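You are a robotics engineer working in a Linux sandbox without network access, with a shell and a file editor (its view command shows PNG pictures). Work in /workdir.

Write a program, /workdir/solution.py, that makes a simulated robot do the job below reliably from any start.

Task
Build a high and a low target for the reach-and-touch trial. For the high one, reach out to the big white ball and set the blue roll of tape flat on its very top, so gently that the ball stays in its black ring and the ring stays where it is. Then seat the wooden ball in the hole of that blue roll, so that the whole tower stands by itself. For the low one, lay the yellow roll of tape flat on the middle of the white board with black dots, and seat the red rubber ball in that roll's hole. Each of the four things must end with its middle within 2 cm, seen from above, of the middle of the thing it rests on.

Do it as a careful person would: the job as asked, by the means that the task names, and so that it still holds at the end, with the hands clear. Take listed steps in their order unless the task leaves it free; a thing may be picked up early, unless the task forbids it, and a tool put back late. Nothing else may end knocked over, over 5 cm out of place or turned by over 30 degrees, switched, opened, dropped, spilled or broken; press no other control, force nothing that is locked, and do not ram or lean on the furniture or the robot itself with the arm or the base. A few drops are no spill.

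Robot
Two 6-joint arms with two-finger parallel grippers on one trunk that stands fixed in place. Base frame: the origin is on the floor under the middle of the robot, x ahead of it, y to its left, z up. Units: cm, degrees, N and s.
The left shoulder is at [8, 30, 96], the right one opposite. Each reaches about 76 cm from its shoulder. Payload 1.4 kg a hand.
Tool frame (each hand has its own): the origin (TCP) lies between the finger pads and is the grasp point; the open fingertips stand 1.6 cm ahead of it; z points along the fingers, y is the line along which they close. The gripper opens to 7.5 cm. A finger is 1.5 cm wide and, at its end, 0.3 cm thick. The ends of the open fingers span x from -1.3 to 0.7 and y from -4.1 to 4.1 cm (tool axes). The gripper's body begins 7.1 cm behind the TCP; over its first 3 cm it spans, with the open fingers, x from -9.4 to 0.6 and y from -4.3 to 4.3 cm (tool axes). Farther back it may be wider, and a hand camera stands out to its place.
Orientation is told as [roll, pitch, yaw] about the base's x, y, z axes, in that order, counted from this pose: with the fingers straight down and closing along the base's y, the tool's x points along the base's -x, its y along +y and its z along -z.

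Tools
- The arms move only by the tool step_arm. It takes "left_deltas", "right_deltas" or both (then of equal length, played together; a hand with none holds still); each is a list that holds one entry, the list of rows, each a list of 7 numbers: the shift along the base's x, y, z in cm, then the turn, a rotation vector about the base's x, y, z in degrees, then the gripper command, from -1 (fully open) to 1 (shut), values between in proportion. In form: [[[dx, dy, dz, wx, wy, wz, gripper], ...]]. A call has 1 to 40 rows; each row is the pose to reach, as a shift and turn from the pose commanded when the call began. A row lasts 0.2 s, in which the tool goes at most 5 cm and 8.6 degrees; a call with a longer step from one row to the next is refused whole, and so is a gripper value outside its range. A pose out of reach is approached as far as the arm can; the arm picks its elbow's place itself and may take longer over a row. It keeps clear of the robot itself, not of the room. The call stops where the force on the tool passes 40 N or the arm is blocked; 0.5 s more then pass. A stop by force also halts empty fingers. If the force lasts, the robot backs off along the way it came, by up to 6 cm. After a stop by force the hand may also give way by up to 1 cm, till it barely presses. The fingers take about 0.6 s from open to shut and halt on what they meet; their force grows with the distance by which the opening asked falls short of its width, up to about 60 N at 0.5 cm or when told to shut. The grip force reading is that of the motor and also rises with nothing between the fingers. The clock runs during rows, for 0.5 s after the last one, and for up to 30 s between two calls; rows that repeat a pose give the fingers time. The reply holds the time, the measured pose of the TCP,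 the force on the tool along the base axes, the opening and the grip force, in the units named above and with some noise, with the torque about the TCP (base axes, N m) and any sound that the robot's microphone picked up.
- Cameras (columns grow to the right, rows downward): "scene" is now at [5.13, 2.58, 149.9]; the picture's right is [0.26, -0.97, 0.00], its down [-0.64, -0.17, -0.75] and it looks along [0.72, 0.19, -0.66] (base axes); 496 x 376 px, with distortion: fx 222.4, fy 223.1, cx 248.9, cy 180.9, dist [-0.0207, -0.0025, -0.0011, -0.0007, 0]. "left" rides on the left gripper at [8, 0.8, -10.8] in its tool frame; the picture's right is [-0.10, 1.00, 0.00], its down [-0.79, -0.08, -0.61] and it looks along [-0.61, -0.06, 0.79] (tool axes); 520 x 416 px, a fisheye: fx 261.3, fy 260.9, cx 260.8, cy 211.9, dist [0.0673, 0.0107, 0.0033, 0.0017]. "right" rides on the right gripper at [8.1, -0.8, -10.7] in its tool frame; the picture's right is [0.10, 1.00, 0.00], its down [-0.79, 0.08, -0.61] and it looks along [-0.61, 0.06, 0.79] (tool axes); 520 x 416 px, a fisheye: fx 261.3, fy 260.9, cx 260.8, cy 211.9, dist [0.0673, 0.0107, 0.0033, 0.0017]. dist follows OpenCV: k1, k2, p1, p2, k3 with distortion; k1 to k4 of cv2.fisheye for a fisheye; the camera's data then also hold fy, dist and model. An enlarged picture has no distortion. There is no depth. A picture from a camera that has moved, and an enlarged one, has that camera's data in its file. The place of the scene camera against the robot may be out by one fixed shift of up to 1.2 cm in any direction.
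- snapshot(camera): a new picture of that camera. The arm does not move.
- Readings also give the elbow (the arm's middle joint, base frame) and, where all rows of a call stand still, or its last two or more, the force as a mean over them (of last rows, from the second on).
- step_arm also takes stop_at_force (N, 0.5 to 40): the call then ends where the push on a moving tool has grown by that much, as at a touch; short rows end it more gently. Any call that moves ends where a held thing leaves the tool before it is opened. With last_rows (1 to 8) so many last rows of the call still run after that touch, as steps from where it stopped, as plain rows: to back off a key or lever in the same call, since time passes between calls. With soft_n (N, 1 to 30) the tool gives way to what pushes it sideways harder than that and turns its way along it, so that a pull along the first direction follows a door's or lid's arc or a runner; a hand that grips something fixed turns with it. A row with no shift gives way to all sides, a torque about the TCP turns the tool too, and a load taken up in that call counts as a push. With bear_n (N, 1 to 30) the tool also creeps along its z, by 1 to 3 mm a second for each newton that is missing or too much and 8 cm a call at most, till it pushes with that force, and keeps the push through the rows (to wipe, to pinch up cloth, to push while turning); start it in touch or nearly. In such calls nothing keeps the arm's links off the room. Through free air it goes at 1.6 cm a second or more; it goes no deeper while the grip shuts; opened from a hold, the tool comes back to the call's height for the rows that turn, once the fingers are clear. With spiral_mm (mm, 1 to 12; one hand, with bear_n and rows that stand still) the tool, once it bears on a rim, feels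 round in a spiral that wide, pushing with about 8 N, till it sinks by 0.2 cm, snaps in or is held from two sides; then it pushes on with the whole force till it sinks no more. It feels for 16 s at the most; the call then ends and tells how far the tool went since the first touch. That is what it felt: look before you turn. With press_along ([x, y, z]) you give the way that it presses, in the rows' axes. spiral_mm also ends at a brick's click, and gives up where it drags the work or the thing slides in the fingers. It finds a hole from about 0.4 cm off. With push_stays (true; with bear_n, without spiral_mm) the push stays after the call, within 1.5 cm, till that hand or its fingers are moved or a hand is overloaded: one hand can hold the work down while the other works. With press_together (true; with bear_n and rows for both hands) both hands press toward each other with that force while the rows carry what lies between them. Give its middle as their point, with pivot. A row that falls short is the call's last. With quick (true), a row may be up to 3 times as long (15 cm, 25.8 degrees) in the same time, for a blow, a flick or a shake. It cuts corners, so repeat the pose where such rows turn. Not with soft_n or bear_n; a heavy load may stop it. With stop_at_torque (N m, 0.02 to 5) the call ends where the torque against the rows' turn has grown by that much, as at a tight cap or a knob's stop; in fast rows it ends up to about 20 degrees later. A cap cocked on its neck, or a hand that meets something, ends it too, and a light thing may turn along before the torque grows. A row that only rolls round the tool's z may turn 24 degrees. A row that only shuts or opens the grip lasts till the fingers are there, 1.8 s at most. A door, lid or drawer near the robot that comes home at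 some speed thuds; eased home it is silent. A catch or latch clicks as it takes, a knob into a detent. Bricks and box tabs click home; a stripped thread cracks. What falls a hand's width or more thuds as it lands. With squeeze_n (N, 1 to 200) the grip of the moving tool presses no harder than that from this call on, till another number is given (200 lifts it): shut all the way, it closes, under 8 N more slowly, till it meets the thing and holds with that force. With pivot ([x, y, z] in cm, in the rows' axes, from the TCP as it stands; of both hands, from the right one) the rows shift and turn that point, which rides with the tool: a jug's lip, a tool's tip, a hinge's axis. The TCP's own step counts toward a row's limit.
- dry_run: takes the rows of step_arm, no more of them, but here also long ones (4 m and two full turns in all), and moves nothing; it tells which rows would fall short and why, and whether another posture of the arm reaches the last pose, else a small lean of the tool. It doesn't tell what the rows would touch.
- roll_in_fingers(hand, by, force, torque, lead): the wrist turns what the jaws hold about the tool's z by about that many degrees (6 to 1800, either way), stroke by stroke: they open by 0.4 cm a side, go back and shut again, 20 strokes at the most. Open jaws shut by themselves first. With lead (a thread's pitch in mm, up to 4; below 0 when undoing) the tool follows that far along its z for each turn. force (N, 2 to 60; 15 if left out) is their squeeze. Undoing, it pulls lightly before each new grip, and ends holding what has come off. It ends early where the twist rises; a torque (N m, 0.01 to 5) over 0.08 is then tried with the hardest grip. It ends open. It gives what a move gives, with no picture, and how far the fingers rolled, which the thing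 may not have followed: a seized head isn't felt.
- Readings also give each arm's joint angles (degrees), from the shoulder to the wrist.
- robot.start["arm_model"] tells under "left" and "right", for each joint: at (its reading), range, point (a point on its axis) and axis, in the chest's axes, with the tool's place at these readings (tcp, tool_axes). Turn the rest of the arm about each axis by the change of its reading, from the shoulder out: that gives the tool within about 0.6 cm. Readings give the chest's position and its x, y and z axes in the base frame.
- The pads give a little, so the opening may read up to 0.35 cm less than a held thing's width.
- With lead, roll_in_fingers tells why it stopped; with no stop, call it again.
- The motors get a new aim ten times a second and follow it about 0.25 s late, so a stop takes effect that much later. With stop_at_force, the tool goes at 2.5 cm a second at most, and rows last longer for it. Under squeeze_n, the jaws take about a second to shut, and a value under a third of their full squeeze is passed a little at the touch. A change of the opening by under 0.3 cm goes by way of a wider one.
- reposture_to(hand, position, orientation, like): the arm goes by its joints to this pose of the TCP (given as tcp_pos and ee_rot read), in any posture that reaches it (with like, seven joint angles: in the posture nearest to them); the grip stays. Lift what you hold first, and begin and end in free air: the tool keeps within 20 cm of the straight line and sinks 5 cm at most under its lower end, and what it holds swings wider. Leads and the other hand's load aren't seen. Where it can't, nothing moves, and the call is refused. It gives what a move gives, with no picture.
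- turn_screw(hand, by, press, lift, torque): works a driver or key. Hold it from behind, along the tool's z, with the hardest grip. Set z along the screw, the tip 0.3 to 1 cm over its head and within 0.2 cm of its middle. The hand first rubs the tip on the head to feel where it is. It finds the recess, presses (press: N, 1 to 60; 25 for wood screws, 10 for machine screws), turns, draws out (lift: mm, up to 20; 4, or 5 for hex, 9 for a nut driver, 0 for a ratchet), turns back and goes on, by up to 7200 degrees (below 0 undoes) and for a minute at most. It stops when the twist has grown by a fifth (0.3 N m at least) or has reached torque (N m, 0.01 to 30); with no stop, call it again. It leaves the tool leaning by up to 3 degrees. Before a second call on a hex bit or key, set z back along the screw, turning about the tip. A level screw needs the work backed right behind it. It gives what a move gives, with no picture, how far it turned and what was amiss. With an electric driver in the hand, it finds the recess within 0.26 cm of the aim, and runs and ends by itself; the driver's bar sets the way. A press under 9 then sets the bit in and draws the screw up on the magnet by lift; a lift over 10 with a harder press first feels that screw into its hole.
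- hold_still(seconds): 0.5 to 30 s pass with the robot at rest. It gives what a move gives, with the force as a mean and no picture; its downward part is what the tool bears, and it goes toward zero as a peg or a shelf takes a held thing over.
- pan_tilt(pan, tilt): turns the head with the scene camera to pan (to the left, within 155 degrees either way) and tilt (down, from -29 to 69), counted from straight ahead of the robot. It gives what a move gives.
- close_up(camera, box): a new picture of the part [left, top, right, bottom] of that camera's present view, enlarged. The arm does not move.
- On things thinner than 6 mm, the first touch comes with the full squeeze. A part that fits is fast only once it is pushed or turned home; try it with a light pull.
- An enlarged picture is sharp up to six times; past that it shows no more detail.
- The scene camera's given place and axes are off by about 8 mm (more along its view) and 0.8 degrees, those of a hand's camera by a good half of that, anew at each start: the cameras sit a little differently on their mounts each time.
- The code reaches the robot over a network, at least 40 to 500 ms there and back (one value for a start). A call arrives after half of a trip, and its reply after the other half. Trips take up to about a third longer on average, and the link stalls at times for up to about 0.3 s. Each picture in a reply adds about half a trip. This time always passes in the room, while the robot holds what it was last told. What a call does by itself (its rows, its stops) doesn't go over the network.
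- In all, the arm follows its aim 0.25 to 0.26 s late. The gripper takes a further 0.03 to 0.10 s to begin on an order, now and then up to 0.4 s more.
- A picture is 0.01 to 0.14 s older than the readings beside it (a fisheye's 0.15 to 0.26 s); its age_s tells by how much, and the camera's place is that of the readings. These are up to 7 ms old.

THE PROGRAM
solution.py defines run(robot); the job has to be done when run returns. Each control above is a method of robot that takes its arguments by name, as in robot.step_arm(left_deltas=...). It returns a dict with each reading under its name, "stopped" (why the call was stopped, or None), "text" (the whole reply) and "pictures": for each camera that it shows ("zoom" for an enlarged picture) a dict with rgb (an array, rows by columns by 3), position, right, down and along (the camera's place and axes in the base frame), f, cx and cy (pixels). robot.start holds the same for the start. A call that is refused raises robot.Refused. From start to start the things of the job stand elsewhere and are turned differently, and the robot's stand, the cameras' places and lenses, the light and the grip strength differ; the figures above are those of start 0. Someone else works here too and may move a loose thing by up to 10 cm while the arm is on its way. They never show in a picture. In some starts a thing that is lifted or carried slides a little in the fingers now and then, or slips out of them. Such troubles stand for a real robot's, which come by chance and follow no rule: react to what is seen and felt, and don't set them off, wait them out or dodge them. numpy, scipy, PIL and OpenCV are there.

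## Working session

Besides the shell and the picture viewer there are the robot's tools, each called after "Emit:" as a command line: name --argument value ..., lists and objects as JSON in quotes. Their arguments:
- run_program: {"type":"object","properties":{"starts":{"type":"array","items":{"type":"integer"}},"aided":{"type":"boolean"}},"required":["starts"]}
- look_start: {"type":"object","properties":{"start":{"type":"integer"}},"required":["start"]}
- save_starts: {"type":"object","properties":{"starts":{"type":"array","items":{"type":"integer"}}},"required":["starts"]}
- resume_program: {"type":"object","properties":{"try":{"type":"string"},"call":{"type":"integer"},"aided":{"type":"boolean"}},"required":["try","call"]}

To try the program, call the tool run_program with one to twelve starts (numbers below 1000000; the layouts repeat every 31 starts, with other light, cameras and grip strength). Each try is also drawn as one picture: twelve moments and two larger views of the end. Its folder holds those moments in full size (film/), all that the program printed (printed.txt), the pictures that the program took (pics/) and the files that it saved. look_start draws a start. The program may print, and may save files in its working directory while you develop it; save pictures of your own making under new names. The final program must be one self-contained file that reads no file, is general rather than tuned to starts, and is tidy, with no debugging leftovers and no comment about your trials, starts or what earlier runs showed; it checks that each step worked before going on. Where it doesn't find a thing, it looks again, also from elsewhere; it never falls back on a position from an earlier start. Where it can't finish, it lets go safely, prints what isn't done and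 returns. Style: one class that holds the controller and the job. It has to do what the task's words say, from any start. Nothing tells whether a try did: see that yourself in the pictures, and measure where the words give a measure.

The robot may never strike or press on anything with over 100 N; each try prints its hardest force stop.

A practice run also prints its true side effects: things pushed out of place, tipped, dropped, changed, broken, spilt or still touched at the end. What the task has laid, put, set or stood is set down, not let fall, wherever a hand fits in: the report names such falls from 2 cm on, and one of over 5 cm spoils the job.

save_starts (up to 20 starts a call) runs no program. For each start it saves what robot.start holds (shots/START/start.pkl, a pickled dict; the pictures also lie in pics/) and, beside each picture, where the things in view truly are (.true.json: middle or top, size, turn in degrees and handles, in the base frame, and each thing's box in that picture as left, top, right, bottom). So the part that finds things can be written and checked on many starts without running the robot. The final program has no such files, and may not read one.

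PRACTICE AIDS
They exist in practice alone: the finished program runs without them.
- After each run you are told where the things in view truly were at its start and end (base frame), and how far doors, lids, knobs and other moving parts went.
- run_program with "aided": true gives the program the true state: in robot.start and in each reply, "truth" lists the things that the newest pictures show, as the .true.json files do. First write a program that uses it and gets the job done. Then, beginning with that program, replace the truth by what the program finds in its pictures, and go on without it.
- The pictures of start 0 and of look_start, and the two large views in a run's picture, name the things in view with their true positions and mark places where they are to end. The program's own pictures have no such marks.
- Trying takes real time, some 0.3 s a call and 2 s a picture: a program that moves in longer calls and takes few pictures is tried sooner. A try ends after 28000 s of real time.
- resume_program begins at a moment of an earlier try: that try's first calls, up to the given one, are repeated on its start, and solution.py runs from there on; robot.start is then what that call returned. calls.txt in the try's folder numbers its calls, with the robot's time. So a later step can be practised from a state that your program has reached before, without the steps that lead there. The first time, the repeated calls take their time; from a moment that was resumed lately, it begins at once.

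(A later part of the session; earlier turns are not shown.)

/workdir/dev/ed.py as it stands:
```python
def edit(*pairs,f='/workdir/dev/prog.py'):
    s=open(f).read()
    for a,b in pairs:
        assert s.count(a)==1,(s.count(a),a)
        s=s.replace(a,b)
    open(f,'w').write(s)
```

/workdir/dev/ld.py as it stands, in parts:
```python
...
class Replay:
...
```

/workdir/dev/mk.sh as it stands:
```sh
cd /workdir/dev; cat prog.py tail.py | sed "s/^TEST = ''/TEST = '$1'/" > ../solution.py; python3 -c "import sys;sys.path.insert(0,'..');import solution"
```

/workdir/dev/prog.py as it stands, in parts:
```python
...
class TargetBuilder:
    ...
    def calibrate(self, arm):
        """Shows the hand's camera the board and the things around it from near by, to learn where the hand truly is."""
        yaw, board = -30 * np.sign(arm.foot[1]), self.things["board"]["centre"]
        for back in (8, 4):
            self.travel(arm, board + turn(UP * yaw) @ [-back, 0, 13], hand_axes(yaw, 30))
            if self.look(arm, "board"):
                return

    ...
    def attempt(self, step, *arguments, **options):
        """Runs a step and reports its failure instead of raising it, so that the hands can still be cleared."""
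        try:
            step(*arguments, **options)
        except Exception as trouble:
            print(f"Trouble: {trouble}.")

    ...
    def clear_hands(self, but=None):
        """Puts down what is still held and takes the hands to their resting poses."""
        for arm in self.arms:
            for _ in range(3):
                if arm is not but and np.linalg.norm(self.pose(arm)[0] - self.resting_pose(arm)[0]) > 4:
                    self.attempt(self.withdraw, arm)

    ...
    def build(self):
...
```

```bash
cd /workdir/dev && cat ../runs/017_start141/pics/006_scene.json; echo; cat > t11.py <<'E'
import json,glob,numpy as np
E={}
for f in glob.glob('/workdir/runs/017*/pics/*.json'):
    if 'true' in f: continue
    j=json.load(open(f))
    if 'right' not in j: continue
    A=np.array([j['right'],j['down'],j['along']]);E.setdefault(f.split('_')[-1],[]).append(np.abs(A@A.T-np.eye(3)).max())
for k,v in E.items(): print(k,len(v),np.percentile(v,[50,90,99,100]))
E
python3 t11.py; python3 -c "import scipy;print(scipy.__version__)"
```

```text
{"position": [4.28, -0.47, 148.17], "right": [-0.0532, -0.9986, 0.0], "down": [-0.7872, 0.042, -0.6152], "along": [0.6143, -0.0327, -0.7884], "f": 254.2, "cx": 248.9, "cy": 180.9, "fy": 255.1, "dist": [-0.0207, -0.0025, -0.0011, -0.0007, 0], "model": "radial", "age_s": 0.044}
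left.json 158 [0.00011581 0.00016986 0.00022014 0.00023485]
zoom.json 315 [7.8580e-05 1.1282e-04 1.1282e-04 1.2349e-04]
scene.json 83 [7.577000e-05 1.054760e-04 1.242372e-04 1.341100e-04]
right.json 220 [0.00012163 0.00017032 0.00021032 0.00022474]
1.16.1
```

```bash
cd /workdir/dev && cp prog.py old/prog_ctx5a.py && python3 - <<'E'
from ed import edit
edit(('''    axes = np.array([picture["right"], picture["down"], picture["along"]], float).T
''','''    axes = Rotation.from_matrix(np.transpose([picture["right"], picture["down"], picture["along"]])).as_matrix()
'''),
('''            self.clear_hands(but=arm)
            self.calibrate(arm)
''','''            if "board" in self.things:
                self.clear_hands(but=arm)
                self.attempt(self.calibrate, arm)
'''))
E
cat > t10.py <<'E'
from ld import *
class B(TargetBuilder):
    def spot(s,pic,name,*a,**k):
        f=super().spot(pic,name,*a,**k)
        if name=='board': print(s.robot.i,f)
        return f
try: B(Replay('017_start141')).build()
except Exception as e: print(repr(e))
E
python3 t10.py; grep -n "from_matrix(np.transpose" prog.py; grep -n -B3 -A3 'self.calibrate' prog.py
```

```text
10 {'centre': array([54.05,  8.29, 86.13]), 'axis': array([ 0., -0.,  1.]), 'length': array([-0.01,  1.  ,  0.  ])}
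11 None
12 {'centre': array([54.03,  8.28, 86.18]), 'axis': array([ 0., -0.,  1.]), 'length': array([-0.02,  1.  ,  0.  ])}
13 None
14 {'centre': array([54.06,  8.29, 86.11]), 'axis': array([-0., -0.,  1.]), 'length': array([-0.01,  1.  ,  0.  ])}
AssertionError((15, 'close_up', 'pan_tilt'))
72:    axes = Rotation.from_matrix(np.transpose([picture["right"], picture["down"], picture["along"]])).as_matrix()
1134-        for arm in self.arms:
1135-            if "board" in self.things:
1136-                self.clear_hands(but=arm)
1137:                self.attempt(self.calibrate, arm)
1138-        tries = dict.fromkeys(RESTS_ON, 0)
1139-        while move := self.next_move(tries):
1140-            tries[move[0]] += 1
```

```bash
cd /workdir && cat dev/seg.sh; sh dev/seg.sh 017_start142 38 47 | cut -c1-230; echo; sh dev/seg.sh 017_start146 36 56 | cut -c1-230
```

```text
# usage: seg.sh run from to
awk -v a=$2 -v b=$3 '{n=substr($1,2)+0} n>=a&&n<=b' /workdir/runs/$1/log.txt | sed -E 's/ +/ /g; s/\[ /[/g; s/ \]/]/g; s/ [0-9]+s\]/]/; s/ mh [0-9.]+//' | cut -c1-200
[38] look right tcp [70.57 -27.65 99.] skew [-0.14 -0.01 0.71] shift [0.73 -0.88 -0.54] w 6.06 load [0.21 0.03 0.81] tilt 54.8 side 0.4 hit 0.93
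[38] wh[-0. -0.01 0.01]0.69
[39] TRUE blue roll [70.8 -26.9 97.3] moved [0.6 0. -1.4]
[39] reach [71.12 -27.75 97.53] err [0.07 -0.02 0.06] [0.03 0.08 -0.19] calls 1
[40] look right tcp [71.2 -27.68 97.6] skew [-0.08 0.01 0.68] shift [0.74 -0.79 -0.53] w 6.06 load [0.2 0.03 0.82] tilt 54.9 side 0.3 hit 0.90
[40] wh[-0.01 -0.07 -0.]0.67
[41] TRUE blue roll [70.8 -26.9 96.9] moved [0. 0. -0.4]
[41] reach [71.13 -27.82 97.34] err [0.08 0.04 -0.06] [-0.08 0.11 0.19] calls 1
[42] look right tcp [71.2 -27.74 97.25] skew [-0.07 -0.01 0.68] shift [0.73 -0.76 -0.56] w 6.06 load [0.19 0.03 0.82] tilt 54.6 side 0.3 hit 0.88
[42] wh[0.01 -0.03 0.04]0.69
[43] TRUE blue roll [71.2 -27. 96.] moved [0.4 -0.1 -0.9]
[43] TRUE white ball [71.1 -27. 90.3] moved [0.1 0. 0.1]
[43] reach [71.33 -27.84 96.4] err [0.25 0.01 -0.08] [0.21 -0.91 0.09] calls 1
[44] look right tcp [71.54 -27.83 96.31] skew [-0.07 -0.06 0.68] shift [0.69 -0.77 -0.57] w 6.06 load [0.2 0.03 0.77] tilt 53.7 side 0.2 hit 0.87
[44] wh[0.05 0.01 0.01]0.61
[44] HOMED True [-0.08 0. -0.06]
[45] TRUE blue roll [71.1 -27. 95.9] moved [-0.1 0. -0.1]
[45] TRUE white ball [71. -27. 90.2] moved [-0.1 0. -0.1]
[45] GRIP 7.51 0.1 [71.42 -27.75 96.53]

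[36] TRUE blue roll [65.4 -17.1 98.7] moved [3.2 0.2 -3.4]
[36] reach [65.8 -17.45 100.29] err [0.03 0.11 0.03] [-0.22 0.16 -0.14] calls 1
[37] look right tcp [65.86 -17.38 100.3] skew [0.71 -0.41 -0.59] shift [0.37 -0.02 0.43] w 6.02 load [0.69 -0. 0.91] tilt 49.9 side 0.1 hit 0.94
[37] wh[-0.01 0.01 0.01]0.64
[38] TRUE blue roll [65.5 -17.2 97.] moved [0.1 -0.1 -1.7]
[38] reach [66.09 -17.38 98.8] err [-0.14 -0.08 -0.22] [0.06 0.6 0.26] calls 1
[39] look right tcp [65.93 -17.47 98.55] skew [0.7 -0.42 -0.59] shift [0.35 -0.03 0.41] w 6.02 load [0.68 -0. 0.92] tilt 49.9 side 0.0 hit 0.95
[39] wh[0.01 0.01 0.02]0.63
[40] TRUE blue roll [65.8 -17.3 96.7] moved [0.3 -0.1 -0.3]
[40] reach [66.12 -17.36 98.63] err [0.01 0.03 -0.39] [-0.18 -0.05 -0.12] calls 1
[41] look right tcp [66.15 -17.45 98.24] skew [0.64 -0.42 -0.57] shift [0.37 -0.14 0.41] w 6.02 load [0.68 -0. 0.91] tilt 49.8 side 0.1 hit 0.92
[41] wh[-0.03 0.13 0.]0.61
[42] TRUE blue roll [65.8 -17.2 97.1] moved [0. 0.1 0.4]
[42] reach [66.13 -17.22 98.45] err [0.04 -0.12 0.16] [0.09 -0.22 -0.06] calls 1
[43] look right tcp [66.18 -17.37 98.63] skew [0.63 -0.42 -0.57] shift [0.38 -0.17 0.42] w 6.02 load [0.69 -0. 0.91] tilt 49.9 side 0.1 hit 0.92
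[43] wh[-0.01 0.05 -0.01]0.61
[44] TRUE blue roll [65.8 -17. 97.1] moved [0. 0.2 0.]
[44] reach [66.15 -17.16 98.31] err [0.05 -0. 0.27] [0.1 -0.32 0.05] calls 1
[45] look right tcp [66.2 -17.16 98.59] skew [0.64 -0.42 -0.57] shift [0.38 -0.17 0.43] w 6.02 load [0.68 -0. 0.92] tilt 50.0 side 0.1 hit 0.92
[45] wh[0. -0.02 -0.03]0.61
[46] TRUE blue roll [65.8 -17. 96.] moved [0. 0. -1.1]
[46] reach [66.28 -17.15 97.62] err [-0.1 0.01 -0.07] [-0.01 0.08 0.07] calls 1
[47] look right tcp [66.18 -17.15 97.55] skew [0.64 -0.42 -0.57] shift [0.38 -0.17 0.43] w 6.02 load [0.69 -0.01 0.9] tilt 49.7 side 0.2 hit 0.94
[47] wh[0.01 0. -0.01]0.63
[47] HOMED True [0.15 0.01 -0.08]
[48] TRUE blue roll [65.7 -17. 95.9] moved [-0.1 0. -0.1]
[48] GRIP 7.49 0.1 [66.34 -17.17 98.03]
```

```bash
cd /workdir && sh dev/mk.sh
```

```text
(no output)
```

Emit:
run_program --starts '[141,147,148,149,150,151,152,153,154,155]' --aided true

```text
start 141: the program ran to its end; ended at 282 s after 140 calls; force stops 0; side effects: none; picture: runs/018_start141/film.png
truly, at the start (base frame, cm): insulating tape middle [51.4, -10.6, 85.9], turned -21.0 degrees; white ball middle [71.0, -17.0, 90.2], turned -90.0 degrees; wooden ball middle [45.0, -2.0, 87.5], turned -90.0 degrees; insulating tape middle [56.0, 22.5, 85.9], turned 158.0 degrees; dot calibration board middle [54.0, 8.0, 85.3], turned -90.0 degrees; red ball middle [42.0, 25.0, 88.0], turned -90.0 degrees; speed dial middle [62.8, 27.0, 91.0], turned to -50.0 degrees (shut -50.0, open 50.0); rubber ball ring middle [71.0, -17.0, 85.7], turned -90.0 degrees; touch probe middle [46.0, 58.9, 86.0], turned -90.0 degrees; touch meter switch middle [63.3, 12.8, 91.0], turned to 25.0 degrees (shut -25.0, open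 25.0); zero button middle [62.9, 3.5, 90.9], slid to -0.0 (shut 0.0, open 0.4)
truly, at the end (base frame, cm): insulating tape middle [70.7, -17.0, 95.9], turned -36.0 degrees; white ball middle [71.0, -17.0, 90.2], turned -90.0 degrees; wooden ball middle [70.6, -17.0, 98.6], turned -108.0 degrees; insulating tape middle [53.9, 8.1, 86.5], turned 120.0 degrees; dot calibration board middle [54.0, 8.0, 85.3], turned -90.0 degrees; red ball middle [53.9, 8.1, 89.9], turned -105.0 degrees; touch probe middle [46.0, 58.9, 86.0], turned -90.0 degrees; turntable switch middle [62.2, 42.0, 90.5], turned to -25.0 degrees (shut -25.0, open 25.0); speed dial middle [62.8, 27.0, 91.0], turned to -50.0 degrees (shut -50.0, open 50.0); reset button middle [73.0, 53.5, 89.9], slid to -0.0 (shut 0.0, open 0.4); roll timer switch middle [72.3, 60.5, 90.0], turned to -25.0 degrees (shut -25.0, open 25.0); touch meter switch middle [63.3, 12.8, 91.0], turned to 25.0 degrees (shut -25.0, open 25.0)
truly, parts that move: speed dial turns from -50 (shut) to 50 (open) degrees: -50 at the start, -50 to -50 on the way, -50 at the end; touch meter switch turns from -25 (shut) to 25 (open) degrees: 25 at the start, 25 to 25 on the way, 25 at the end; zero button slides from 0 (shut) to 4 (open) mm: -0 at the start, -0 to -0 on the way, -0 at the end; reset button slides from 0 (shut) to 4 (open) mm: -0 at the start, -0 to -0 on the way, -0 at the end; roll timer switch turns from -25 (shut) to 25 (open) degrees: -25 at the start, -25 to -25 on the way, -25 at the end; turntable switch turns from -25 (shut) to 25 (open) degrees: -25 at the start, -25 to -25 on the way, -25 at the end; touch meter cup slides from -1 (shut) to 6 (open) mm: 0 at the start, 0 to 0 on the way, 0 at the end; turntable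 platter turns from 0 (shut) to 360 (open) degrees: 0 at the start, 0 to 0 on the way, 0 at the end

start 147: the program ran to its end; ended at 269 s after 151 calls; force stops 0; side effects: none; picture: runs/018_start147/film.png
truly, at the start (base frame, cm): insulating tape middle [56.9, -19.2, 85.9], turned -4.0 degrees; white ball middle [71.0, -22.0, 90.2], turned -90.0 degrees; wooden ball middle [45.0, -7.0, 87.5], turned -90.0 degrees; insulating tape middle [51.2, 16.2, 85.9], turned 178.0 degrees; dot calibration board middle [54.0, 3.0, 85.3], turned -90.0 degrees; red ball middle [42.0, 20.0, 88.0], turned -90.0 degrees; turntable switch middle [62.2, 37.0, 90.5], turned to -25.0 degrees (shut -25.0, open 25.0); speed dial middle [62.8, 22.0, 91.0], turned to -50.0 degrees (shut -50.0, open 50.0); touch probe middle [46.0, 53.9, 86.0], turned -90.0 degrees; rubber ball ring middle [71.0, -22.0, 85.7], turned -90.0 degrees; touch meter switch middle [63.3, 7.8, 91.0], turned to 25.0 degrees (shut -25.0, open 25.0); zero button middle [62.9, -1.5, 90.9], slid to -0.0 (shut 0.0, open 0.4); turntable platter middle [77.5, 28.2, 90.6], turned to 0.0 degrees (shut 0.0, open 360.0); reset button middle [73.0, 48.5, 89.9], slid to -0.0 (shut 0.0, open 0.4); roll timer switch middle [72.3, 55.5, 90.0], turned to -25.0 degrees (shut -25.0, open 25.0)
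truly, at the end (base frame, cm): insulating tape middle [71.2, -21.9, 95.9], turned -19.0 degrees; white ball middle [71.0, -22.0, 90.2], turned -90.0 degrees; wooden ball middle [71.3, -21.9, 98.6], turned -112.0 degrees; insulating tape middle [54.1, 2.9, 86.5], turned 141.0 degrees; dot calibration board middle [54.0, 3.0, 85.3], turned -90.0 degrees; red ball middle [54.1, 2.9, 89.9], turned -105.0 degrees; touch probe middle [46.0, 53.9, 86.0], turned -90.0 degrees; turntable switch middle [62.2, 37.0, 90.5], turned to -25.0 degrees (shut -25.0, open 25.0); speed dial middle [62.8, 22.0, 91.0], turned to -50.0 degrees (shut -50.0, open 50.0); reset button middle [73.0, 48.5, 89.9], slid to -0.0 (shut 0.0, open 0.4); roll timer switch middle [72.3, 55.5, 90.0], turned to -25.0 degrees (shut -25.0, open 25.0); rubber ball ring middle [71.0, -22.0, 85.7], turned -90.0 degrees
truly, parts that move: turntable switch turns from -25 (shut) to 25 (open) degrees: -25 at the start, -25 to -25 on the way, -25 at the end; speed dial turns from -50 (shut) to 50 (open) degrees: -50 at the start, -50 to -50 on the way, -50 at the end; touch meter switch turns from -25 (shut) to 25 (open) degrees: 25 at the start, 25 to 25 on the way, 25 at the end; zero button slides from 0 (shut) to 4 (open) mm: -0 at the start, -0 to -0 on the way, -0 at the end; turntable platter turns from 0 (shut) to 360 (open) degrees: 0 at the start, 0 to 0 on the way, 0 at the end; reset button slides from 0 (shut) to 4 (open) mm: -0 at the start, -0 to -0 on the way, -0 at the end; roll timer switch turns from -25 (shut) to 25 (open) degrees: -25 at the start, -25 to -25 on the way, -25 at the end; touch meter cup slides from -1 (shut) to 6 (open) mm: 0 at the start, 0 to 0 on the way, 0 at the end

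start 148: the program ran to its end; ended at 266 s after 141 calls; force stops 0; side effects: none; picture: runs/018_start148/film.png
truly, at the start (base frame, cm): insulating tape middle [46.8, -18.5, 85.9], turned 92.0 degrees; white ball middle [66.0, -22.0, 90.2], turned -90.0 degrees; wooden ball middle [40.0, -7.0, 87.5], turned -90.0 degrees; insulating tape middle [50.0, 21.1, 85.9], turned -133.0 degrees; dot calibration board middle [49.0, 3.0, 85.3], turned -90.0 degrees; red ball middle [37.0, 20.0, 88.0], turned -90.0 degrees; speed dial middle [57.8, 22.0, 91.0], turned to -50.0 degrees (shut -50.0, open 50.0); rubber ball ring middle [66.0, -22.0, 85.7], turned -90.0 degrees; touch probe middle [41.0, 53.9, 86.0], turned -90.0 degrees; touch meter switch middle [58.3, 7.8, 91.0], turned to 25.0 degrees (shut -25.0, open 25.0); turntable platter middle [72.5, 28.2, 90.6], turned to 0.0 degrees (shut 0.0, open 360.0); reset button middle [68.0, 48.5, 89.9], slid to -0.0 (shut 0.0, open 0.4); zero button middle [57.9, -1.5, 90.9], slid to -0.0 (shut 0.0, open 0.4); roll timer switch middle [67.3, 55.5, 90.0], turned to -25.0 degrees (shut -25.0, open 25.0); touch meter cup middle [71.0, 3.0, 92.0], slid to 0.0 (shut -0.1, open 0.6)
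truly, at the end (base frame, cm): insulating tape middle [65.9, -22.0, 95.9], turned 84.0 degrees; white ball middle [66.0, -22.0, 90.2], turned -90.0 degrees; wooden ball middle [65.8, -22.1, 98.6], turned -110.0 degrees; insulating tape middle [49.0, 3.1, 86.5], turned -135.0 degrees; dot calibration board middle [49.0, 3.0, 85.3], turned -90.0 degrees; red ball middle [49.0, 3.1, 89.9], turned -105.0 degrees; touch probe middle [41.0, 53.9, 86.0], turned -90.0 degrees; speed dial middle [57.8, 22.0, 91.0], turned to -50.0 degrees (shut -50.0, open 50.0); reset button middle [68.0, 48.5, 89.9], slid to -0.0 (shut 0.0, open 0.4); turntable platter middle [72.5, 28.2, 90.6], turned to 0.0 degrees (shut 0.0, open 360.0); rubber ball ring middle [66.0, -22.0, 85.7], turned -90.0 degrees; touch meter switch middle [58.3, 7.8, 91.0], turned to 25.0 degrees (shut -25.0, open 25.0); blue ball middle [60.2, 77.5, 88.2], turned -90.0 degrees
truly, parts that move: speed dial turns from -50 (shut) to 50 (open) degrees: -50 at the start, -50 to -50 on the way, -50 at the end; touch meter switch turns from -25 (shut) to 25 (open) degrees: 25 at the start, 25 to 25 on the way, 25 at the end; turntable platter turns from 0 (shut) to 360 (open) degrees: 0 at the start, 0 to 0 on the way, 0 at the end; reset button slides from 0 (shut) to 4 (open) mm: -0 at the start, -0 to -0 on the way, -0 at the end; zero button slides from 0 (shut) to 4 (open) mm: -0 at the start, -0 to -0 on the way, -0 at the end; roll timer switch turns from -25 (shut) to 25 (open) degrees: -25 at the start, -25 to -25 on the way, -25 at the end; touch meter cup slides from -1 (shut) to 6 (open) mm: 0 at the start, 0 to 0 on the way, 0 at the end; turntable switch turns from -25 (shut) to 25 (open) degrees: -25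 at the start, -25 to -25 on the way, -25 at the end

start 149: the program ran to its end; ended at 288 s after 156 calls; force stops 0; side effects: none; picture: runs/018_start149/film.png
truly, at the start (base frame, cm): insulating tape middle [52.6, -19.0, 85.9], turned -75.0 degrees; white ball middle [66.0, -22.0, 90.2], turned -90.0 degrees; wooden ball middle [40.0, -7.0, 87.5], turned -90.0 degrees; insulating tape middle [48.2, 20.6, 85.9], turned -175.0 degrees; dot calibration board middle [49.0, 3.0, 85.3], turned -90.0 degrees; red ball middle [37.0, 20.0, 88.0], turned -90.0 degrees; speed dial middle [57.8, 22.0, 91.0], turned to -50.0 degrees (shut -50.0, open 50.0); rubber ball ring middle [66.0, -22.0, 85.7], turned -90.0 degrees; touch meter switch middle [58.3, 7.8, 91.0], turned to 25.0 degrees (shut -25.0, open 25.0); touch probe middle [41.0, 53.9, 86.0], turned -90.0 degrees; turntable platter middle [72.5, 28.2, 90.6], turned to 0.0 degrees (shut 0.0, open 360.0); zero button middle [57.9, -1.5, 90.9], slid to -0.0 (shut 0.0, open 0.4); reset button middle [68.0, 48.5, 89.9], slid to -0.0 (shut 0.0, open 0.4); roll timer switch middle [67.3, 55.5, 90.0], turned to -25.0 degrees (shut -25.0, open 25.0); touch meter cup middle [71.0, 3.0, 92.0], slid to 0.0 (shut -0.1, open 0.6)
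truly, at the end (base frame, cm): insulating tape middle [65.9, -22.2, 95.9], turned -90.0 degrees; white ball middle [66.0, -22.0, 90.2], turned -90.0 degrees; wooden ball middle [65.9, -22.3, 98.6], turned -119.0 degrees; insulating tape middle [49.0, 3.2, 86.5], turned 177.0 degrees; dot calibration board middle [49.0, 3.0, 85.3], turned -90.0 degrees; red ball middle [49.0, 3.2, 89.9], turned -106.0 degrees; touch probe middle [41.0, 53.9, 86.0], turned -90.0 degrees; turntable switch middle [57.2, 37.0, 90.5], turned to -25.0 degrees (shut -25.0, open 25.0); speed dial middle [57.8, 22.0, 91.0], turned to -50.0 degrees (shut -50.0, open 50.0); reset button middle [68.0, 48.5, 89.9], slid to -0.0 (shut 0.0, open 0.4); roll timer switch middle [67.3, 55.5, 90.0], turned to -25.0 degrees (shut -25.0, open 25.0); rubber ball ring middle [66.0, -22.0, 85.7], turned -90.0 degrees; turntable platter middle [72.5, 28.2, 90.6], turned to 0.0 degrees (shut 0.0, open 360.0); touch meter switch middle [58.3, 7.8, 91.0], turned to 25.0 degrees (shut -25.0, open 25.0); blue ball middle [60.2, 77.5, 88.2], turned -90.0 degrees
truly, parts that move: speed dial turns from -50 (shut) to 50 (open) degrees: -50 at the start, -50 to -50 on the way, -50 at the end; touch meter switch turns from -25 (shut) to 25 (open) degrees: 25 at the start, 25 to 25 on the way, 25 at the end; turntable platter turns from 0 (shut) to 360 (open) degrees: 0 at the start, 0 to 0 on the way, 0 at the end; zero button slides from 0 (shut) to 4 (open) mm: -0 at the start, -0 to -0 on the way, -0 at the end; reset button slides from 0 (shut) to 4 (open) mm: -0 at the start, -0 to -0 on the way, -0 at the end; roll timer switch turns from -25 (shut) to 25 (open) degrees: -25 at the start, -25 to -25 on the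 way, -25 at the end; touch meter cup slides from -1 (shut) to 6 (open) mm: 0 at the start, 0 to 0 on the way, 0 at the end; turntable switch turns from -25 (shut) to 25 (open) degrees: -25 at the start, -25 to -25 on the way, -25 at the end

start 150: the program ran to its end; ended at 250 s after 139 calls; force stops 0; side effects: none; picture: runs/018_start150/film.png
truly, at the start (base frame, cm): insulating tape middle [56.2, -18.8, 85.9], turned 28.0 degrees; white ball middle [71.0, -22.0, 90.2], turned -90.0 degrees; wooden ball middle [45.0, -7.0, 87.5], turned -90.0 degrees; insulating tape middle [51.3, 21.4, 85.9], turned -30.0 degrees; dot calibration board middle [54.0, 3.0, 85.3], turned -90.0 degrees; red ball middle [42.0, 20.0, 88.0], turned -90.0 degrees; turntable switch middle [62.2, 37.0, 90.5], turned to -25.0 degrees (shut -25.0, open 25.0); speed dial middle [62.8, 22.0, 91.0], turned to -50.0 degrees (shut -50.0, open 50.0); touch probe middle [46.0, 53.9, 86.0], turned -90.0 degrees; rubber ball ring middle [71.0, -22.0, 85.7], turned -90.0 degrees; touch meter switch middle [63.3, 7.8, 91.0], turned to 25.0 degrees (shut -25.0, open 25.0); zero button middle [62.9, -1.5, 90.9], slid to -0.0 (shut 0.0, open 0.4); turntable platter middle [77.5, 28.2, 90.6], turned to 0.0 degrees (shut 0.0, open 360.0); reset button middle [73.0, 48.5, 89.9], slid to -0.0 (shut 0.0, open 0.4); roll timer switch middle [72.3, 55.5, 90.0], turned to -25.0 degrees (shut -25.0, open 25.0)
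truly, at the end (base frame, cm): insulating tape middle [71.0, -21.8, 95.9], turned 13.0 degrees; white ball middle [71.0, -22.0, 90.2], turned -90.0 degrees; wooden ball middle [71.0, -21.7, 98.6], turned -117.0 degrees; insulating tape middle [54.1, 3.0, 86.5], turned -45.0 degrees; dot calibration board middle [54.0, 3.0, 85.3], turned -90.0 degrees; red ball middle [54.1, 3.0, 89.9], turned -106.0 degrees; touch probe middle [46.0, 53.9, 86.0], turned -90.0 degrees; turntable switch middle [62.2, 37.0, 90.5], turned to -25.0 degrees (shut -25.0, open 25.0); speed dial middle [62.8, 22.0, 91.0], turned to -50.0 degrees (shut -50.0, open 50.0); reset button middle [73.0, 48.5, 89.9], slid to -0.0 (shut 0.0, open 0.4); roll timer switch middle [72.3, 55.5, 90.0], turned to -25.0 degrees (shut -25.0, open 25.0); rubber ball ring middle [71.0, -22.0, 85.7], turned -90.0 degrees
truly, parts that move: turntable switch turns from -25 (shut) to 25 (open) degrees: -25 at the start, -25 to -25 on the way, -25 at the end; speed dial turns from -50 (shut) to 50 (open) degrees: -50 at the start, -50 to -50 on the way, -50 at the end; touch meter switch turns from -25 (shut) to 25 (open) degrees: 25 at the start, 25 to 25 on the way, 25 at the end; zero button slides from 0 (shut) to 4 (open) mm: -0 at the start, -0 to -0 on the way, -0 at the end; turntable platter turns from 0 (shut) to 360 (open) degrees: 0 at the start, 0 to 0 on the way, 0 at the end; reset button slides from 0 (shut) to 4 (open) mm: -0 at the start, -0 to -0 on the way, -0 at the end; roll timer switch turns from -25 (shut) to 25 (open) degrees: -25 at the start, -25 to -25 on the way, -25 at the end; touch meter cup slides from -1 (shut) to 6 (open) mm: 0 at the start, 0 to 0 on the way, 0 at the end

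start 151: the program ran to its end; ended at 321 s after 174 calls; force stops 0; side effects: none; picture: runs/018_start151/film.png
truly, at the start (base frame, cm): insulating tape middle [45.9, -21.3, 85.9], turned -154.0 degrees; white ball middle [66.0, -27.0, 90.2], turned -90.0 degrees; wooden ball middle [40.0, -12.0, 87.5], turned -90.0 degrees; insulating tape middle [49.8, 13.5, 85.9], turned -45.0 degrees; dot calibration board middle [49.0, -2.0, 85.3], turned -90.0 degrees; red ball middle [37.0, 15.0, 88.0], turned -90.0 degrees; turntable switch middle [57.2, 32.0, 90.5], turned to -25.0 degrees (shut -25.0, open 25.0); speed dial middle [57.8, 17.0, 91.0], turned to -50.0 degrees (shut -50.0, open 50.0); touch probe middle [41.0, 48.9, 86.0], turned -90.0 degrees; rubber ball ring middle [66.0, -27.0, 85.7], turned -90.0 degrees; zero button middle [57.9, -6.5, 90.9], slid to -0.0 (shut 0.0, open 0.4); reset button middle [68.0, 43.5, 89.9], slid to -0.0 (shut 0.0, open 0.4); touch meter switch middle [58.3, 2.8, 91.0], turned to 25.0 degrees (shut -25.0, open 25.0); turntable platter middle [72.5, 23.2, 90.6], turned to 0.0 degrees (shut 0.0, open 360.0); roll timer switch middle [67.3, 50.5, 90.0], turned to -25.0 degrees (shut -25.0, open 25.0); touch meter cup middle [71.0, -2.0, 92.0], slid to 0.0 (shut -0.1, open 0.6)
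truly, at the end (base frame, cm): insulating tape middle [66.0, -27.1, 95.9], turned -152.0 degrees; white ball middle [66.0, -27.0, 90.2], turned -90.0 degrees; wooden ball middle [66.0, -27.1, 98.6], turned -111.0 degrees; insulating tape middle [48.7, -2.0, 86.5], turned -46.0 degrees; dot calibration board middle [49.0, -2.0, 85.3], turned -90.0 degrees; red ball middle [48.7, -2.0, 89.9], turned -113.0 degrees; touch probe middle [41.0, 48.9, 86.0], turned -90.0 degrees; reset button middle [68.0, 43.5, 89.9], slid to -0.0 (shut 0.0, open 0.4); speed dial middle [57.8, 17.0, 91.0], turned to -50.0 degrees (shut -50.0, open 50.0); rubber ball ring middle [66.0, -27.0, 85.7], turned -90.0 degrees; blue ball middle [60.2, 72.5, 88.2], turned -90.0 degrees; ball tray middle [64.0, 72.5, 86.3], turned -90.0 degrees
truly, parts that move: turntable switch turns from -25 (shut) to 25 (open) degrees: -25 at the start, -25 to -25 on the way, -25 at the end; speed dial turns from -50 (shut) to 50 (open) degrees: -50 at the start, -50 to -50 on the way, -50 at the end; zero button slides from 0 (shut) to 4 (open) mm: -0 at the start, -0 to -0 on the way, -0 at the end; reset button slides from 0 (shut) to 4 (open) mm: -0 at the start, -0 to -0 on the way, -0 at the end; touch meter switch turns from -25 (shut) to 25 (open) degrees: 25 at the start, 25 to 25 on the way, 25 at the end; turntable platter turns from 0 (shut) to 360 (open) degrees: 0 at the start, 0 to 0 on the way, 0 at the end; roll timer switch turns from -25 (shut) to 25 (open) degrees: -25 at the start, -25 to -25 on the way, -25 at the end; touch meter cup slides from -1 (shut) to 6 (open) mm: 0 at the start, 0 to 0 on the way, 0 at the end
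Trouble: the blue roll slipped out of the fingers.

start 152: the program ran to its end; ended at 339 s after 185 calls; force stops 0; side effects: none; picture: runs/018_start152/film.png
truly, at the start (base frame, cm): insulating tape middle [58.3, -16.2, 85.9], turned -45.0 degrees; white ball middle [71.0, -22.0, 90.2], turned -90.0 degrees; wooden ball middle [45.0, -7.0, 87.5], turned -90.0 degrees; insulating tape middle [53.1, 19.4, 85.9], turned 88.0 degrees; dot calibration board middle [54.0, 3.0, 85.3], turned -90.0 degrees; red ball middle [42.0, 20.0, 88.0], turned -90.0 degrees; turntable switch middle [62.2, 37.0, 90.5], turned to -25.0 degrees (shut -25.0, open 25.0); speed dial middle [62.8, 22.0, 91.0], turned to -50.0 degrees (shut -50.0, open 50.0); touch probe middle [46.0, 53.9, 86.0], turned -90.0 degrees; touch meter switch middle [63.3, 7.8, 91.0], turned to 25.0 degrees (shut -25.0, open 25.0); rubber ball ring middle [71.0, -22.0, 85.7], turned -90.0 degrees; zero button middle [62.9, -1.5, 90.9], slid to -0.0 (shut 0.0, open 0.4); turntable platter middle [77.5, 28.2, 90.6], turned to 0.0 degrees (shut 0.0, open 360.0); reset button middle [73.0, 48.5, 89.9], slid to -0.0 (shut 0.0, open 0.4); roll timer switch middle [72.3, 55.5, 90.0], turned to -25.0 degrees (shut -25.0, open 25.0)
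truly, at the end (base frame, cm): insulating tape middle [71.0, -22.1, 95.9], turned -91.0 degrees; white ball middle [71.0, -22.0, 90.2], turned -90.0 degrees; wooden ball middle [71.0, -22.1, 98.6], turned -110.0 degrees; insulating tape middle [54.3, 3.1, 86.5], turned 88.0 degrees; dot calibration board middle [54.0, 3.0, 85.3], turned -90.0 degrees; red ball middle [54.3, 3.1, 89.9], turned -106.0 degrees; touch probe middle [46.0, 53.9, 86.0], turned -90.0 degrees; speed dial middle [62.8, 22.0, 91.0], turned to -50.0 degrees (shut -50.0, open 50.0); reset button middle [73.0, 48.5, 89.9], slid to -0.0 (shut 0.0, open 0.4)
truly, parts that move: turntable switch turns from -25 (shut) to 25 (open) degrees: -25 at the start, -25 to -25 on the way, -25 at the end; speed dial turns from -50 (shut) to 50 (open) degrees: -50 at the start, -50 to -50 on the way, -50 at the end; touch meter switch turns from -25 (shut) to 25 (open) degrees: 25 at the start, 25 to 25 on the way, 25 at the end; zero button slides from 0 (shut) to 4 (open) mm: -0 at the start, -0 to -0 on the way, -0 at the end; turntable platter turns from 0 (shut) to 360 (open) degrees: 0 at the start, 0 to 0 on the way, 0 at the end; reset button slides from 0 (shut) to 4 (open) mm: -0 at the start, -0 to -0 on the way, -0 at the end; roll timer switch turns from -25 (shut) to 25 (open) degrees: -25 at the start, -25 to -25 on the way, -25 at the end; touch meter cup slides from -1 (shut) to 6 (open) mm: 0 at the start, 0 to 0 on the way, 0 at the end

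start 153: the program ran to its end; ended at 464 s after 232 calls; force stops 0; side effects: none; picture: runs/018_start153/film.png
truly, at the start (base frame, cm): insulating tape middle [60.7, -17.0, 85.9], turned -80.0 degrees; white ball middle [71.0, -22.0, 90.2], turned -90.0 degrees; wooden ball middle [45.0, -7.0, 87.5], turned -90.0 degrees; insulating tape middle [52.7, 16.8, 85.9], turned -123.0 degrees; dot calibration board middle [54.0, 3.0, 85.3], turned -90.0 degrees; red ball middle [42.0, 20.0, 88.0], turned -90.0 degrees; speed dial middle [62.8, 22.0, 91.0], turned to -50.0 degrees (shut -50.0, open 50.0); touch probe middle [46.0, 53.9, 86.0], turned -90.0 degrees; rubber ball ring middle [71.0, -22.0, 85.7], turned -90.0 degrees; touch meter switch middle [63.3, 7.8, 91.0], turned to 25.0 degrees (shut -25.0, open 25.0); zero button middle [62.9, -1.5, 90.9], slid to -0.0 (shut 0.0, open 0.4); turntable platter middle [77.5, 28.2, 90.6], turned to 0.0 degrees (shut 0.0, open 360.0); reset button middle [73.0, 48.5, 89.9], slid to -0.0 (shut 0.0, open 0.4); roll timer switch middle [72.3, 55.5, 90.0], turned to -25.0 degrees (shut -25.0, open 25.0)
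truly, at the end (base frame, cm): insulating tape middle [71.1, -22.2, 95.9], turned -80.0 degrees; white ball middle [71.0, -22.0, 90.2], turned -90.0 degrees; wooden ball middle [71.2, -22.3, 98.6], turned -110.0 degrees; insulating tape middle [54.0, 3.1, 86.5], turned -105.0 degrees; dot calibration board middle [54.0, 3.0, 85.3], turned -90.0 degrees; red ball middle [54.0, 3.1, 89.9], turned -105.0 degrees; touch probe middle [46.0, 53.9, 86.0], turned -90.0 degrees; turntable switch middle [62.2, 37.0, 90.5], turned to -25.0 degrees (shut -25.0, open 25.0); speed dial middle [62.8, 22.0, 91.0], turned to -50.0 degrees (shut -50.0, open 50.0); reset button middle [73.0, 48.5, 89.9], slid to -0.0 (shut 0.0, open 0.4); roll timer switch middle [72.3, 55.5, 90.0], turned to -25.0 degrees (shut -25.0, open 25.0)
truly, parts that move: speed dial turns from -50 (shut) to 50 (open) degrees: -50 at the start, -50 to -50 on the way, -50 at the end; touch meter switch turns from -25 (shut) to 25 (open) degrees: 25 at the start, 25 to 25 on the way, 25 at the end; zero button slides from 0 (shut) to 4 (open) mm: -0 at the start, -0 to -0 on the way, -0 at the end; turntable platter turns from 0 (shut) to 360 (open) degrees: 0 at the start, 0 to 0 on the way, 0 at the end; reset button slides from 0 (shut) to 4 (open) mm: -0 at the start, -0 to -0 on the way, -0 at the end; roll timer switch turns from -25 (shut) to 25 (open) degrees: -25 at the start, -25 to -25 on the way, -25 at the end; turntable switch turns from -25 (shut) to 25 (open) degrees: -25 at the start, -25 to -25 on the way, -25 at the end; touch meter cup slides from -1 (shut) to 6 (open) mm: 0 at the start, 0 to 0 on the way, 0 at the end
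Trouble: the yellow roll slipped out of the fingers.

start 154: the program ran to its end; ended at 311 s after 145 calls; force stops 0; side effects: none; picture: runs/018_start154/film.png
truly, at the start (base frame, cm): insulating tape middle [53.2, -14.5, 85.9], turned -104.0 degrees; white ball middle [66.0, -22.0, 90.2], turned -90.0 degrees; wooden ball middle [40.0, -7.0, 87.5], turned -90.0 degrees; insulating tape middle [50.0, 18.2, 85.9], turned -151.0 degrees; dot calibration board middle [49.0, 3.0, 85.3], turned -90.0 degrees; red ball middle [37.0, 20.0, 88.0], turned -90.0 degrees; speed dial middle [57.8, 22.0, 91.0], turned to -50.0 degrees (shut -50.0, open 50.0); rubber ball ring middle [66.0, -22.0, 85.7], turned -90.0 degrees; touch probe middle [41.0, 53.9, 86.0], turned -90.0 degrees; touch meter switch middle [58.3, 7.8, 91.0], turned to 25.0 degrees (shut -25.0, open 25.0); turntable platter middle [72.5, 28.2, 90.6], turned to 0.0 degrees (shut 0.0, open 360.0); reset button middle [68.0, 48.5, 89.9], slid to -0.0 (shut 0.0, open 0.4); zero button middle [57.9, -1.5, 90.9], slid to -0.0 (shut 0.0, open 0.4); roll timer switch middle [67.3, 55.5, 90.0], turned to -25.0 degrees (shut -25.0, open 25.0); touch meter cup middle [71.0, 3.0, 92.0], slid to 0.0 (shut -0.1, open 0.6)
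truly, at the end (base frame, cm): insulating tape middle [65.8, -22.2, 95.9], turned -137.0 degrees; white ball middle [66.0, -22.0, 90.2], turned -90.0 degrees; wooden ball middle [65.7, -22.3, 98.6], turned -110.0 degrees; insulating tape middle [49.2, 3.0, 86.5], turned 163.0 degrees; dot calibration board middle [49.0, 3.0, 85.3], turned -90.0 degrees; red ball middle [49.2, 3.0, 89.9], turned -106.0 degrees; touch probe middle [41.0, 53.9, 86.0], turned -90.0 degrees; turntable switch middle [57.2, 37.0, 90.5], turned to -25.0 degrees (shut -25.0, open 25.0); speed dial middle [57.8, 22.0, 91.0], turned to -50.0 degrees (shut -50.0, open 50.0); reset button middle [68.0, 48.5, 89.9], slid to -0.0 (shut 0.0, open 0.4); roll timer switch middle [67.3, 55.5, 90.0], turned to -25.0 degrees (shut -25.0, open 25.0); turntable platter middle [72.5, 28.2, 90.6], turned to 0.0 degrees (shut 0.0, open 360.0); rubber ball ring middle [66.0, -22.0, 85.7], turned -90.0 degrees; touch meter switch middle [58.3, 7.8, 91.0], turned to 25.0 degrees (shut -25.0, open 25.0); blue ball middle [60.2, 77.5, 88.2], turned -90.0 degrees
truly, parts that move: speed dial turns from -50 (shut) to 50 (open) degrees: -50 at the start, -50 to -50 on the way, -50 at the end; touch meter switch turns from -25 (shut) to 25 (open) degrees: 25 at the start, 25 to 25 on the way, 25 at the end; turntable platter turns from 0 (shut) to 360 (open) degrees: 0 at the start, 0 to 0 on the way, 0 at the end; reset button slides from 0 (shut) to 4 (open) mm: -0 at the start, -0 to -0 on the way, -0 at the end; zero button slides from 0 (shut) to 4 (open) mm: -0 at the start, -0 to -0 on the way, -0 at the end; roll timer switch turns from -25 (shut) to 25 (open) degrees: -25 at the start, -25 to -25 on the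 way, -25 at the end; touch meter cup slides from -1 (shut) to 6 (open) mm: 0 at the start, 0 to 0 on the way, 0 at the end; turntable switch turns from -25 (shut) to 25 (open) degrees: -25 at the start, -25 to -25 on the way, -25 at the end

start 155: the program ran to its end; ended at 275 s after 151 calls; force stops 0; side effects: none; picture: runs/018_start155/film.png
truly, at the start (base frame, cm): insulating tape middle [54.4, -17.6, 85.9], turned -99.0 degrees; white ball middle [71.0, -22.0, 90.2], turned -90.0 degrees; wooden ball middle [45.0, -7.0, 87.5], turned -90.0 degrees; insulating tape middle [53.2, 15.9, 85.9], turned -22.0 degrees; dot calibration board middle [54.0, 3.0, 85.3], turned -90.0 degrees; red ball middle [42.0, 20.0, 88.0], turned -90.0 degrees; turntable switch middle [62.2, 37.0, 90.5], turned to -25.0 degrees (shut -25.0, open 25.0); speed dial middle [62.8, 22.0, 91.0], turned to -50.0 degrees (shut -50.0, open 50.0); touch probe middle [46.0, 53.9, 86.0], turned -90.0 degrees; rubber ball ring middle [71.0, -22.0, 85.7], turned -90.0 degrees; touch meter switch middle [63.3, 7.8, 91.0], turned to 25.0 degrees (shut -25.0, open 25.0); zero button middle [62.9, -1.5, 90.9], slid to -0.0 (shut 0.0, open 0.4); turntable platter middle [77.5, 28.2, 90.6], turned to 0.0 degrees (shut 0.0, open 360.0); reset button middle [73.0, 48.5, 89.9], slid to -0.0 (shut 0.0, open 0.4); roll timer switch middle [72.3, 55.5, 90.0], turned to -25.0 degrees (shut -25.0, open 25.0)
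truly, at the end (base frame, cm): insulating tape middle [71.0, -21.9, 95.9], turned -115.0 degrees; white ball middle [71.0, -22.0, 90.2], turned -90.0 degrees; wooden ball middle [71.0, -21.9, 98.6], turned -107.0 degrees; insulating tape middle [53.9, 3.0, 86.5], turned -60.0 degrees; dot calibration board middle [54.0, 3.0, 85.3], turned -90.0 degrees; red ball middle [53.9, 3.0, 89.9], turned -105.0 degrees; touch probe middle [46.0, 53.9, 86.0], turned -90.0 degrees; turntable switch middle [62.2, 37.0, 90.5], turned to -25.0 degrees (shut -25.0, open 25.0); speed dial middle [62.8, 22.0, 91.0], turned to -50.0 degrees (shut -50.0, open 50.0); reset button middle [73.0, 48.5, 89.9], slid to -0.0 (shut 0.0, open 0.4); roll timer switch middle [72.3, 55.5, 90.0], turned to -25.0 degrees (shut -25.0, open 25.0)
truly, parts that move: turntable switch turns from -25 (shut) to 25 (open) degrees: -25 at the start, -25 to -25 on the way, -25 at the end; speed dial turns from -50 (shut) to 50 (open) degrees: -50 at the start, -50 to -50 on the way, -50 at the end; touch meter switch turns from -25 (shut) to 25 (open) degrees: 25 at the start, 25 to 25 on the way, 25 at the end; zero button slides from 0 (shut) to 4 (open) mm: -0 at the start, -0 to -0 on the way, -0 at the end; turntable platter turns from 0 (shut) to 360 (open) degrees: 0 at the start, 0 to 0 on the way, 0 at the end; reset button slides from 0 (shut) to 4 (open) mm: -0 at the start, -0 to -0 on the way, -0 at the end; roll timer switch turns from -25 (shut) to 25 (open) degrees: -25 at the start, -25 to -25 on the way, -25 at the end; touch meter cup slides from -1 (shut) to 6 (open) mm: 0 at the start, 0 to 0 on the way, 0 at the end
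```

```bash
cd /workdir && python3 dev/ev.py runs/018* | cut -c1-900; python3 dev/ev.py runs/017_start130 | cut -c1-900; grep -h "ROUTE\|seat off" runs/018_start153/log.txt | grep -v "wooden ball \[\|red ball \[" | sed -E 's/ +/ /g' | cut -c1-170
```

```text
018_start141 | bl | wo rel@72[-0.1 0.1 -0.3] | ye | re rel@131[0.1 0.1 -0.3]
018_start147 | bl rel@44[0.1 0. -0.3] | wo | ye | re
018_start148 | bl | wo rel@73[-0.1 -0.1 -0.3] | ye SLIDE@95[0.2 0. 0.5 -9.1] [95 182s] HOMED False [1.67 -1.98 -4.92] rel@106[0. 0. -0.4] | re
018_start149 | bl | wo | ye | re rel@147[0.1 0.1 -0.3]
018_start150 | bl | wo rel@73[0.1 0.1 -0.4] | ye SLIDE@95[0.1 0. 0.3 -0.6] rel@102[0.1 -0.1 -0.3] | re rel@130[-0.1 -0.1 -0.4]
018_start151 | bl [33 66s] REPLY stopped in row 13 (right hand): the held thing left the tool; the commanded pose is now the mea [33 66s] TROUBLE the blue roll slipped out of the fingers | bl | wo | ye rel@139[-0.2 -0.1 -0.3] | re rel@166[-0.2 0.2 -0.3]
018_start152 | bl rel@48[0.1 0. -0.3] | bl rel@85[0.1 0. -0.3] | wo | ye rel@150[0.2 0.1 -0.3] | re rel@177[0. 0. -0.3]
018_start153 | bl spot | bl | bl | wo BLUE ROLL@138[0.2 -0.1 0. ] | ye [165 336s] REPLY stopped in row 10 (left hand): the held thing left the tool; the commanded pose is now the me [165 336s] TROUBLE the yellow roll slipped out of the fingers | ye rel@195[0. 0. -0.4] | re
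018_start154 | bl rel@46[0. 0. -0.3] | wo rel@75[0.1 -0.2 -0.3] | ye | re rel@136[0.1 0.2 -0.5]
018_start155 | bl | wo rel@77[-0.1 0.1 -0.5] | ye rel@112[0. 0. -0.3] | re rel@142[0.1 0.1 -0.4]
017_start130 | bl rel@50[0. 0. -0.3] | wo | ye [102 190s] REPLY stopped in row 14 (right hand): the held thing left the tool; the commanded pose is now the m [102 190s] TROUBLE the yellow roll slipped out of the fingers | ye | re rel@175[0.1 -0.1 -0.4]
[24 44s] ROUTE blue roll right yaw 7 tilt 30 spot [38. 0. 86.76] cpu 1.9
[57 108s] ROUTE blue roll right yaw 38 tilt 60 spot None cpu 0.1
[89 178s] blue roll [ 70.75 -22.56 96.66] ax [-0.02 -0.05] hit 0.97 ('err', array([ 0.24, 0.17, -0.05])) ('seat off', array([-0.1 , -0.27, 0. ]))
[89 178s] ROUTE blue roll right yaw 7 tilt 60 spot None cpu 0.1
[122 239s] blue roll [ 70.78 -22.41 96.66] ax [-0.02 -0.02] hit 0.99 ('err', array([ 0.27, 0.12, -0.05])) ('seat off', array([-0.11, -0.11, 0. ]))
[122 239s] ROUTE wooden ball right yaw 22 tilt 30 spot None cpu 0.1
[157 310s] blue roll [ 70.98 -22.49 96.66] ax [ 0.01 -0.03] hit 0.59 ('err', array([ 0.27, 0.15, -0.05])) ('seat off', array([ 0.15, -0.19, 0. ]))
[157 310s] ROUTE yellow roll left yaw -45 tilt 30 spot None cpu 0.1
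[175 344s] blue roll [ 70.97 -22.46 96.66] ax [ 0.01 -0.03] hit 0.61 ('err', array([ 0.26, 0.17, -0.05])) ('seat off', array([ 0.1 , -0.17, 0. ]))
[175 344s] ROUTE yellow roll left yaw -45 tilt 30 spot None cpu 0.1
[205 405s] blue roll [ 70.97 -22.47 96.66] ax [ 0.01 -0.03] hit 0.61 ('err', array([ 0.26, 0.15, -0.05])) ('seat off', array([ 0.14, -0.17, 0. ]))
[205 405s] yellow roll [53.62 2.66 87.36] ax [-0.01 -0. ] hit 0.96 ('err', array([ 0.01, -0.02, 0.05])) ('seat off', array([0. , 0.08, 0. ]))
[205 405s] ROUTE red ball left yaw -15 tilt 30 spot None cpu 0.1
[232 462s] blue roll [ 70.97 -22.46 96.66] ax [ 0. -0.03] hit 0.61 ('err', array([ 0.27, 0.17, -0.05])) ('seat off', array([ 0.1 , -0.17, 0. ]))
[232 462s] yellow roll [53.52 2.71 87.36] ax [0.01 0.01] hit 0.44 ('err', array([-0.07, 0.04, 0.05])) ('seat off', array([-0.07, 0.15, 0. ]))
```

```bash
cd /workdir && sh dev/mk.sh drop && grep -n "^TEST" solution.py
```

```text
1159:TEST = 'drop'
```

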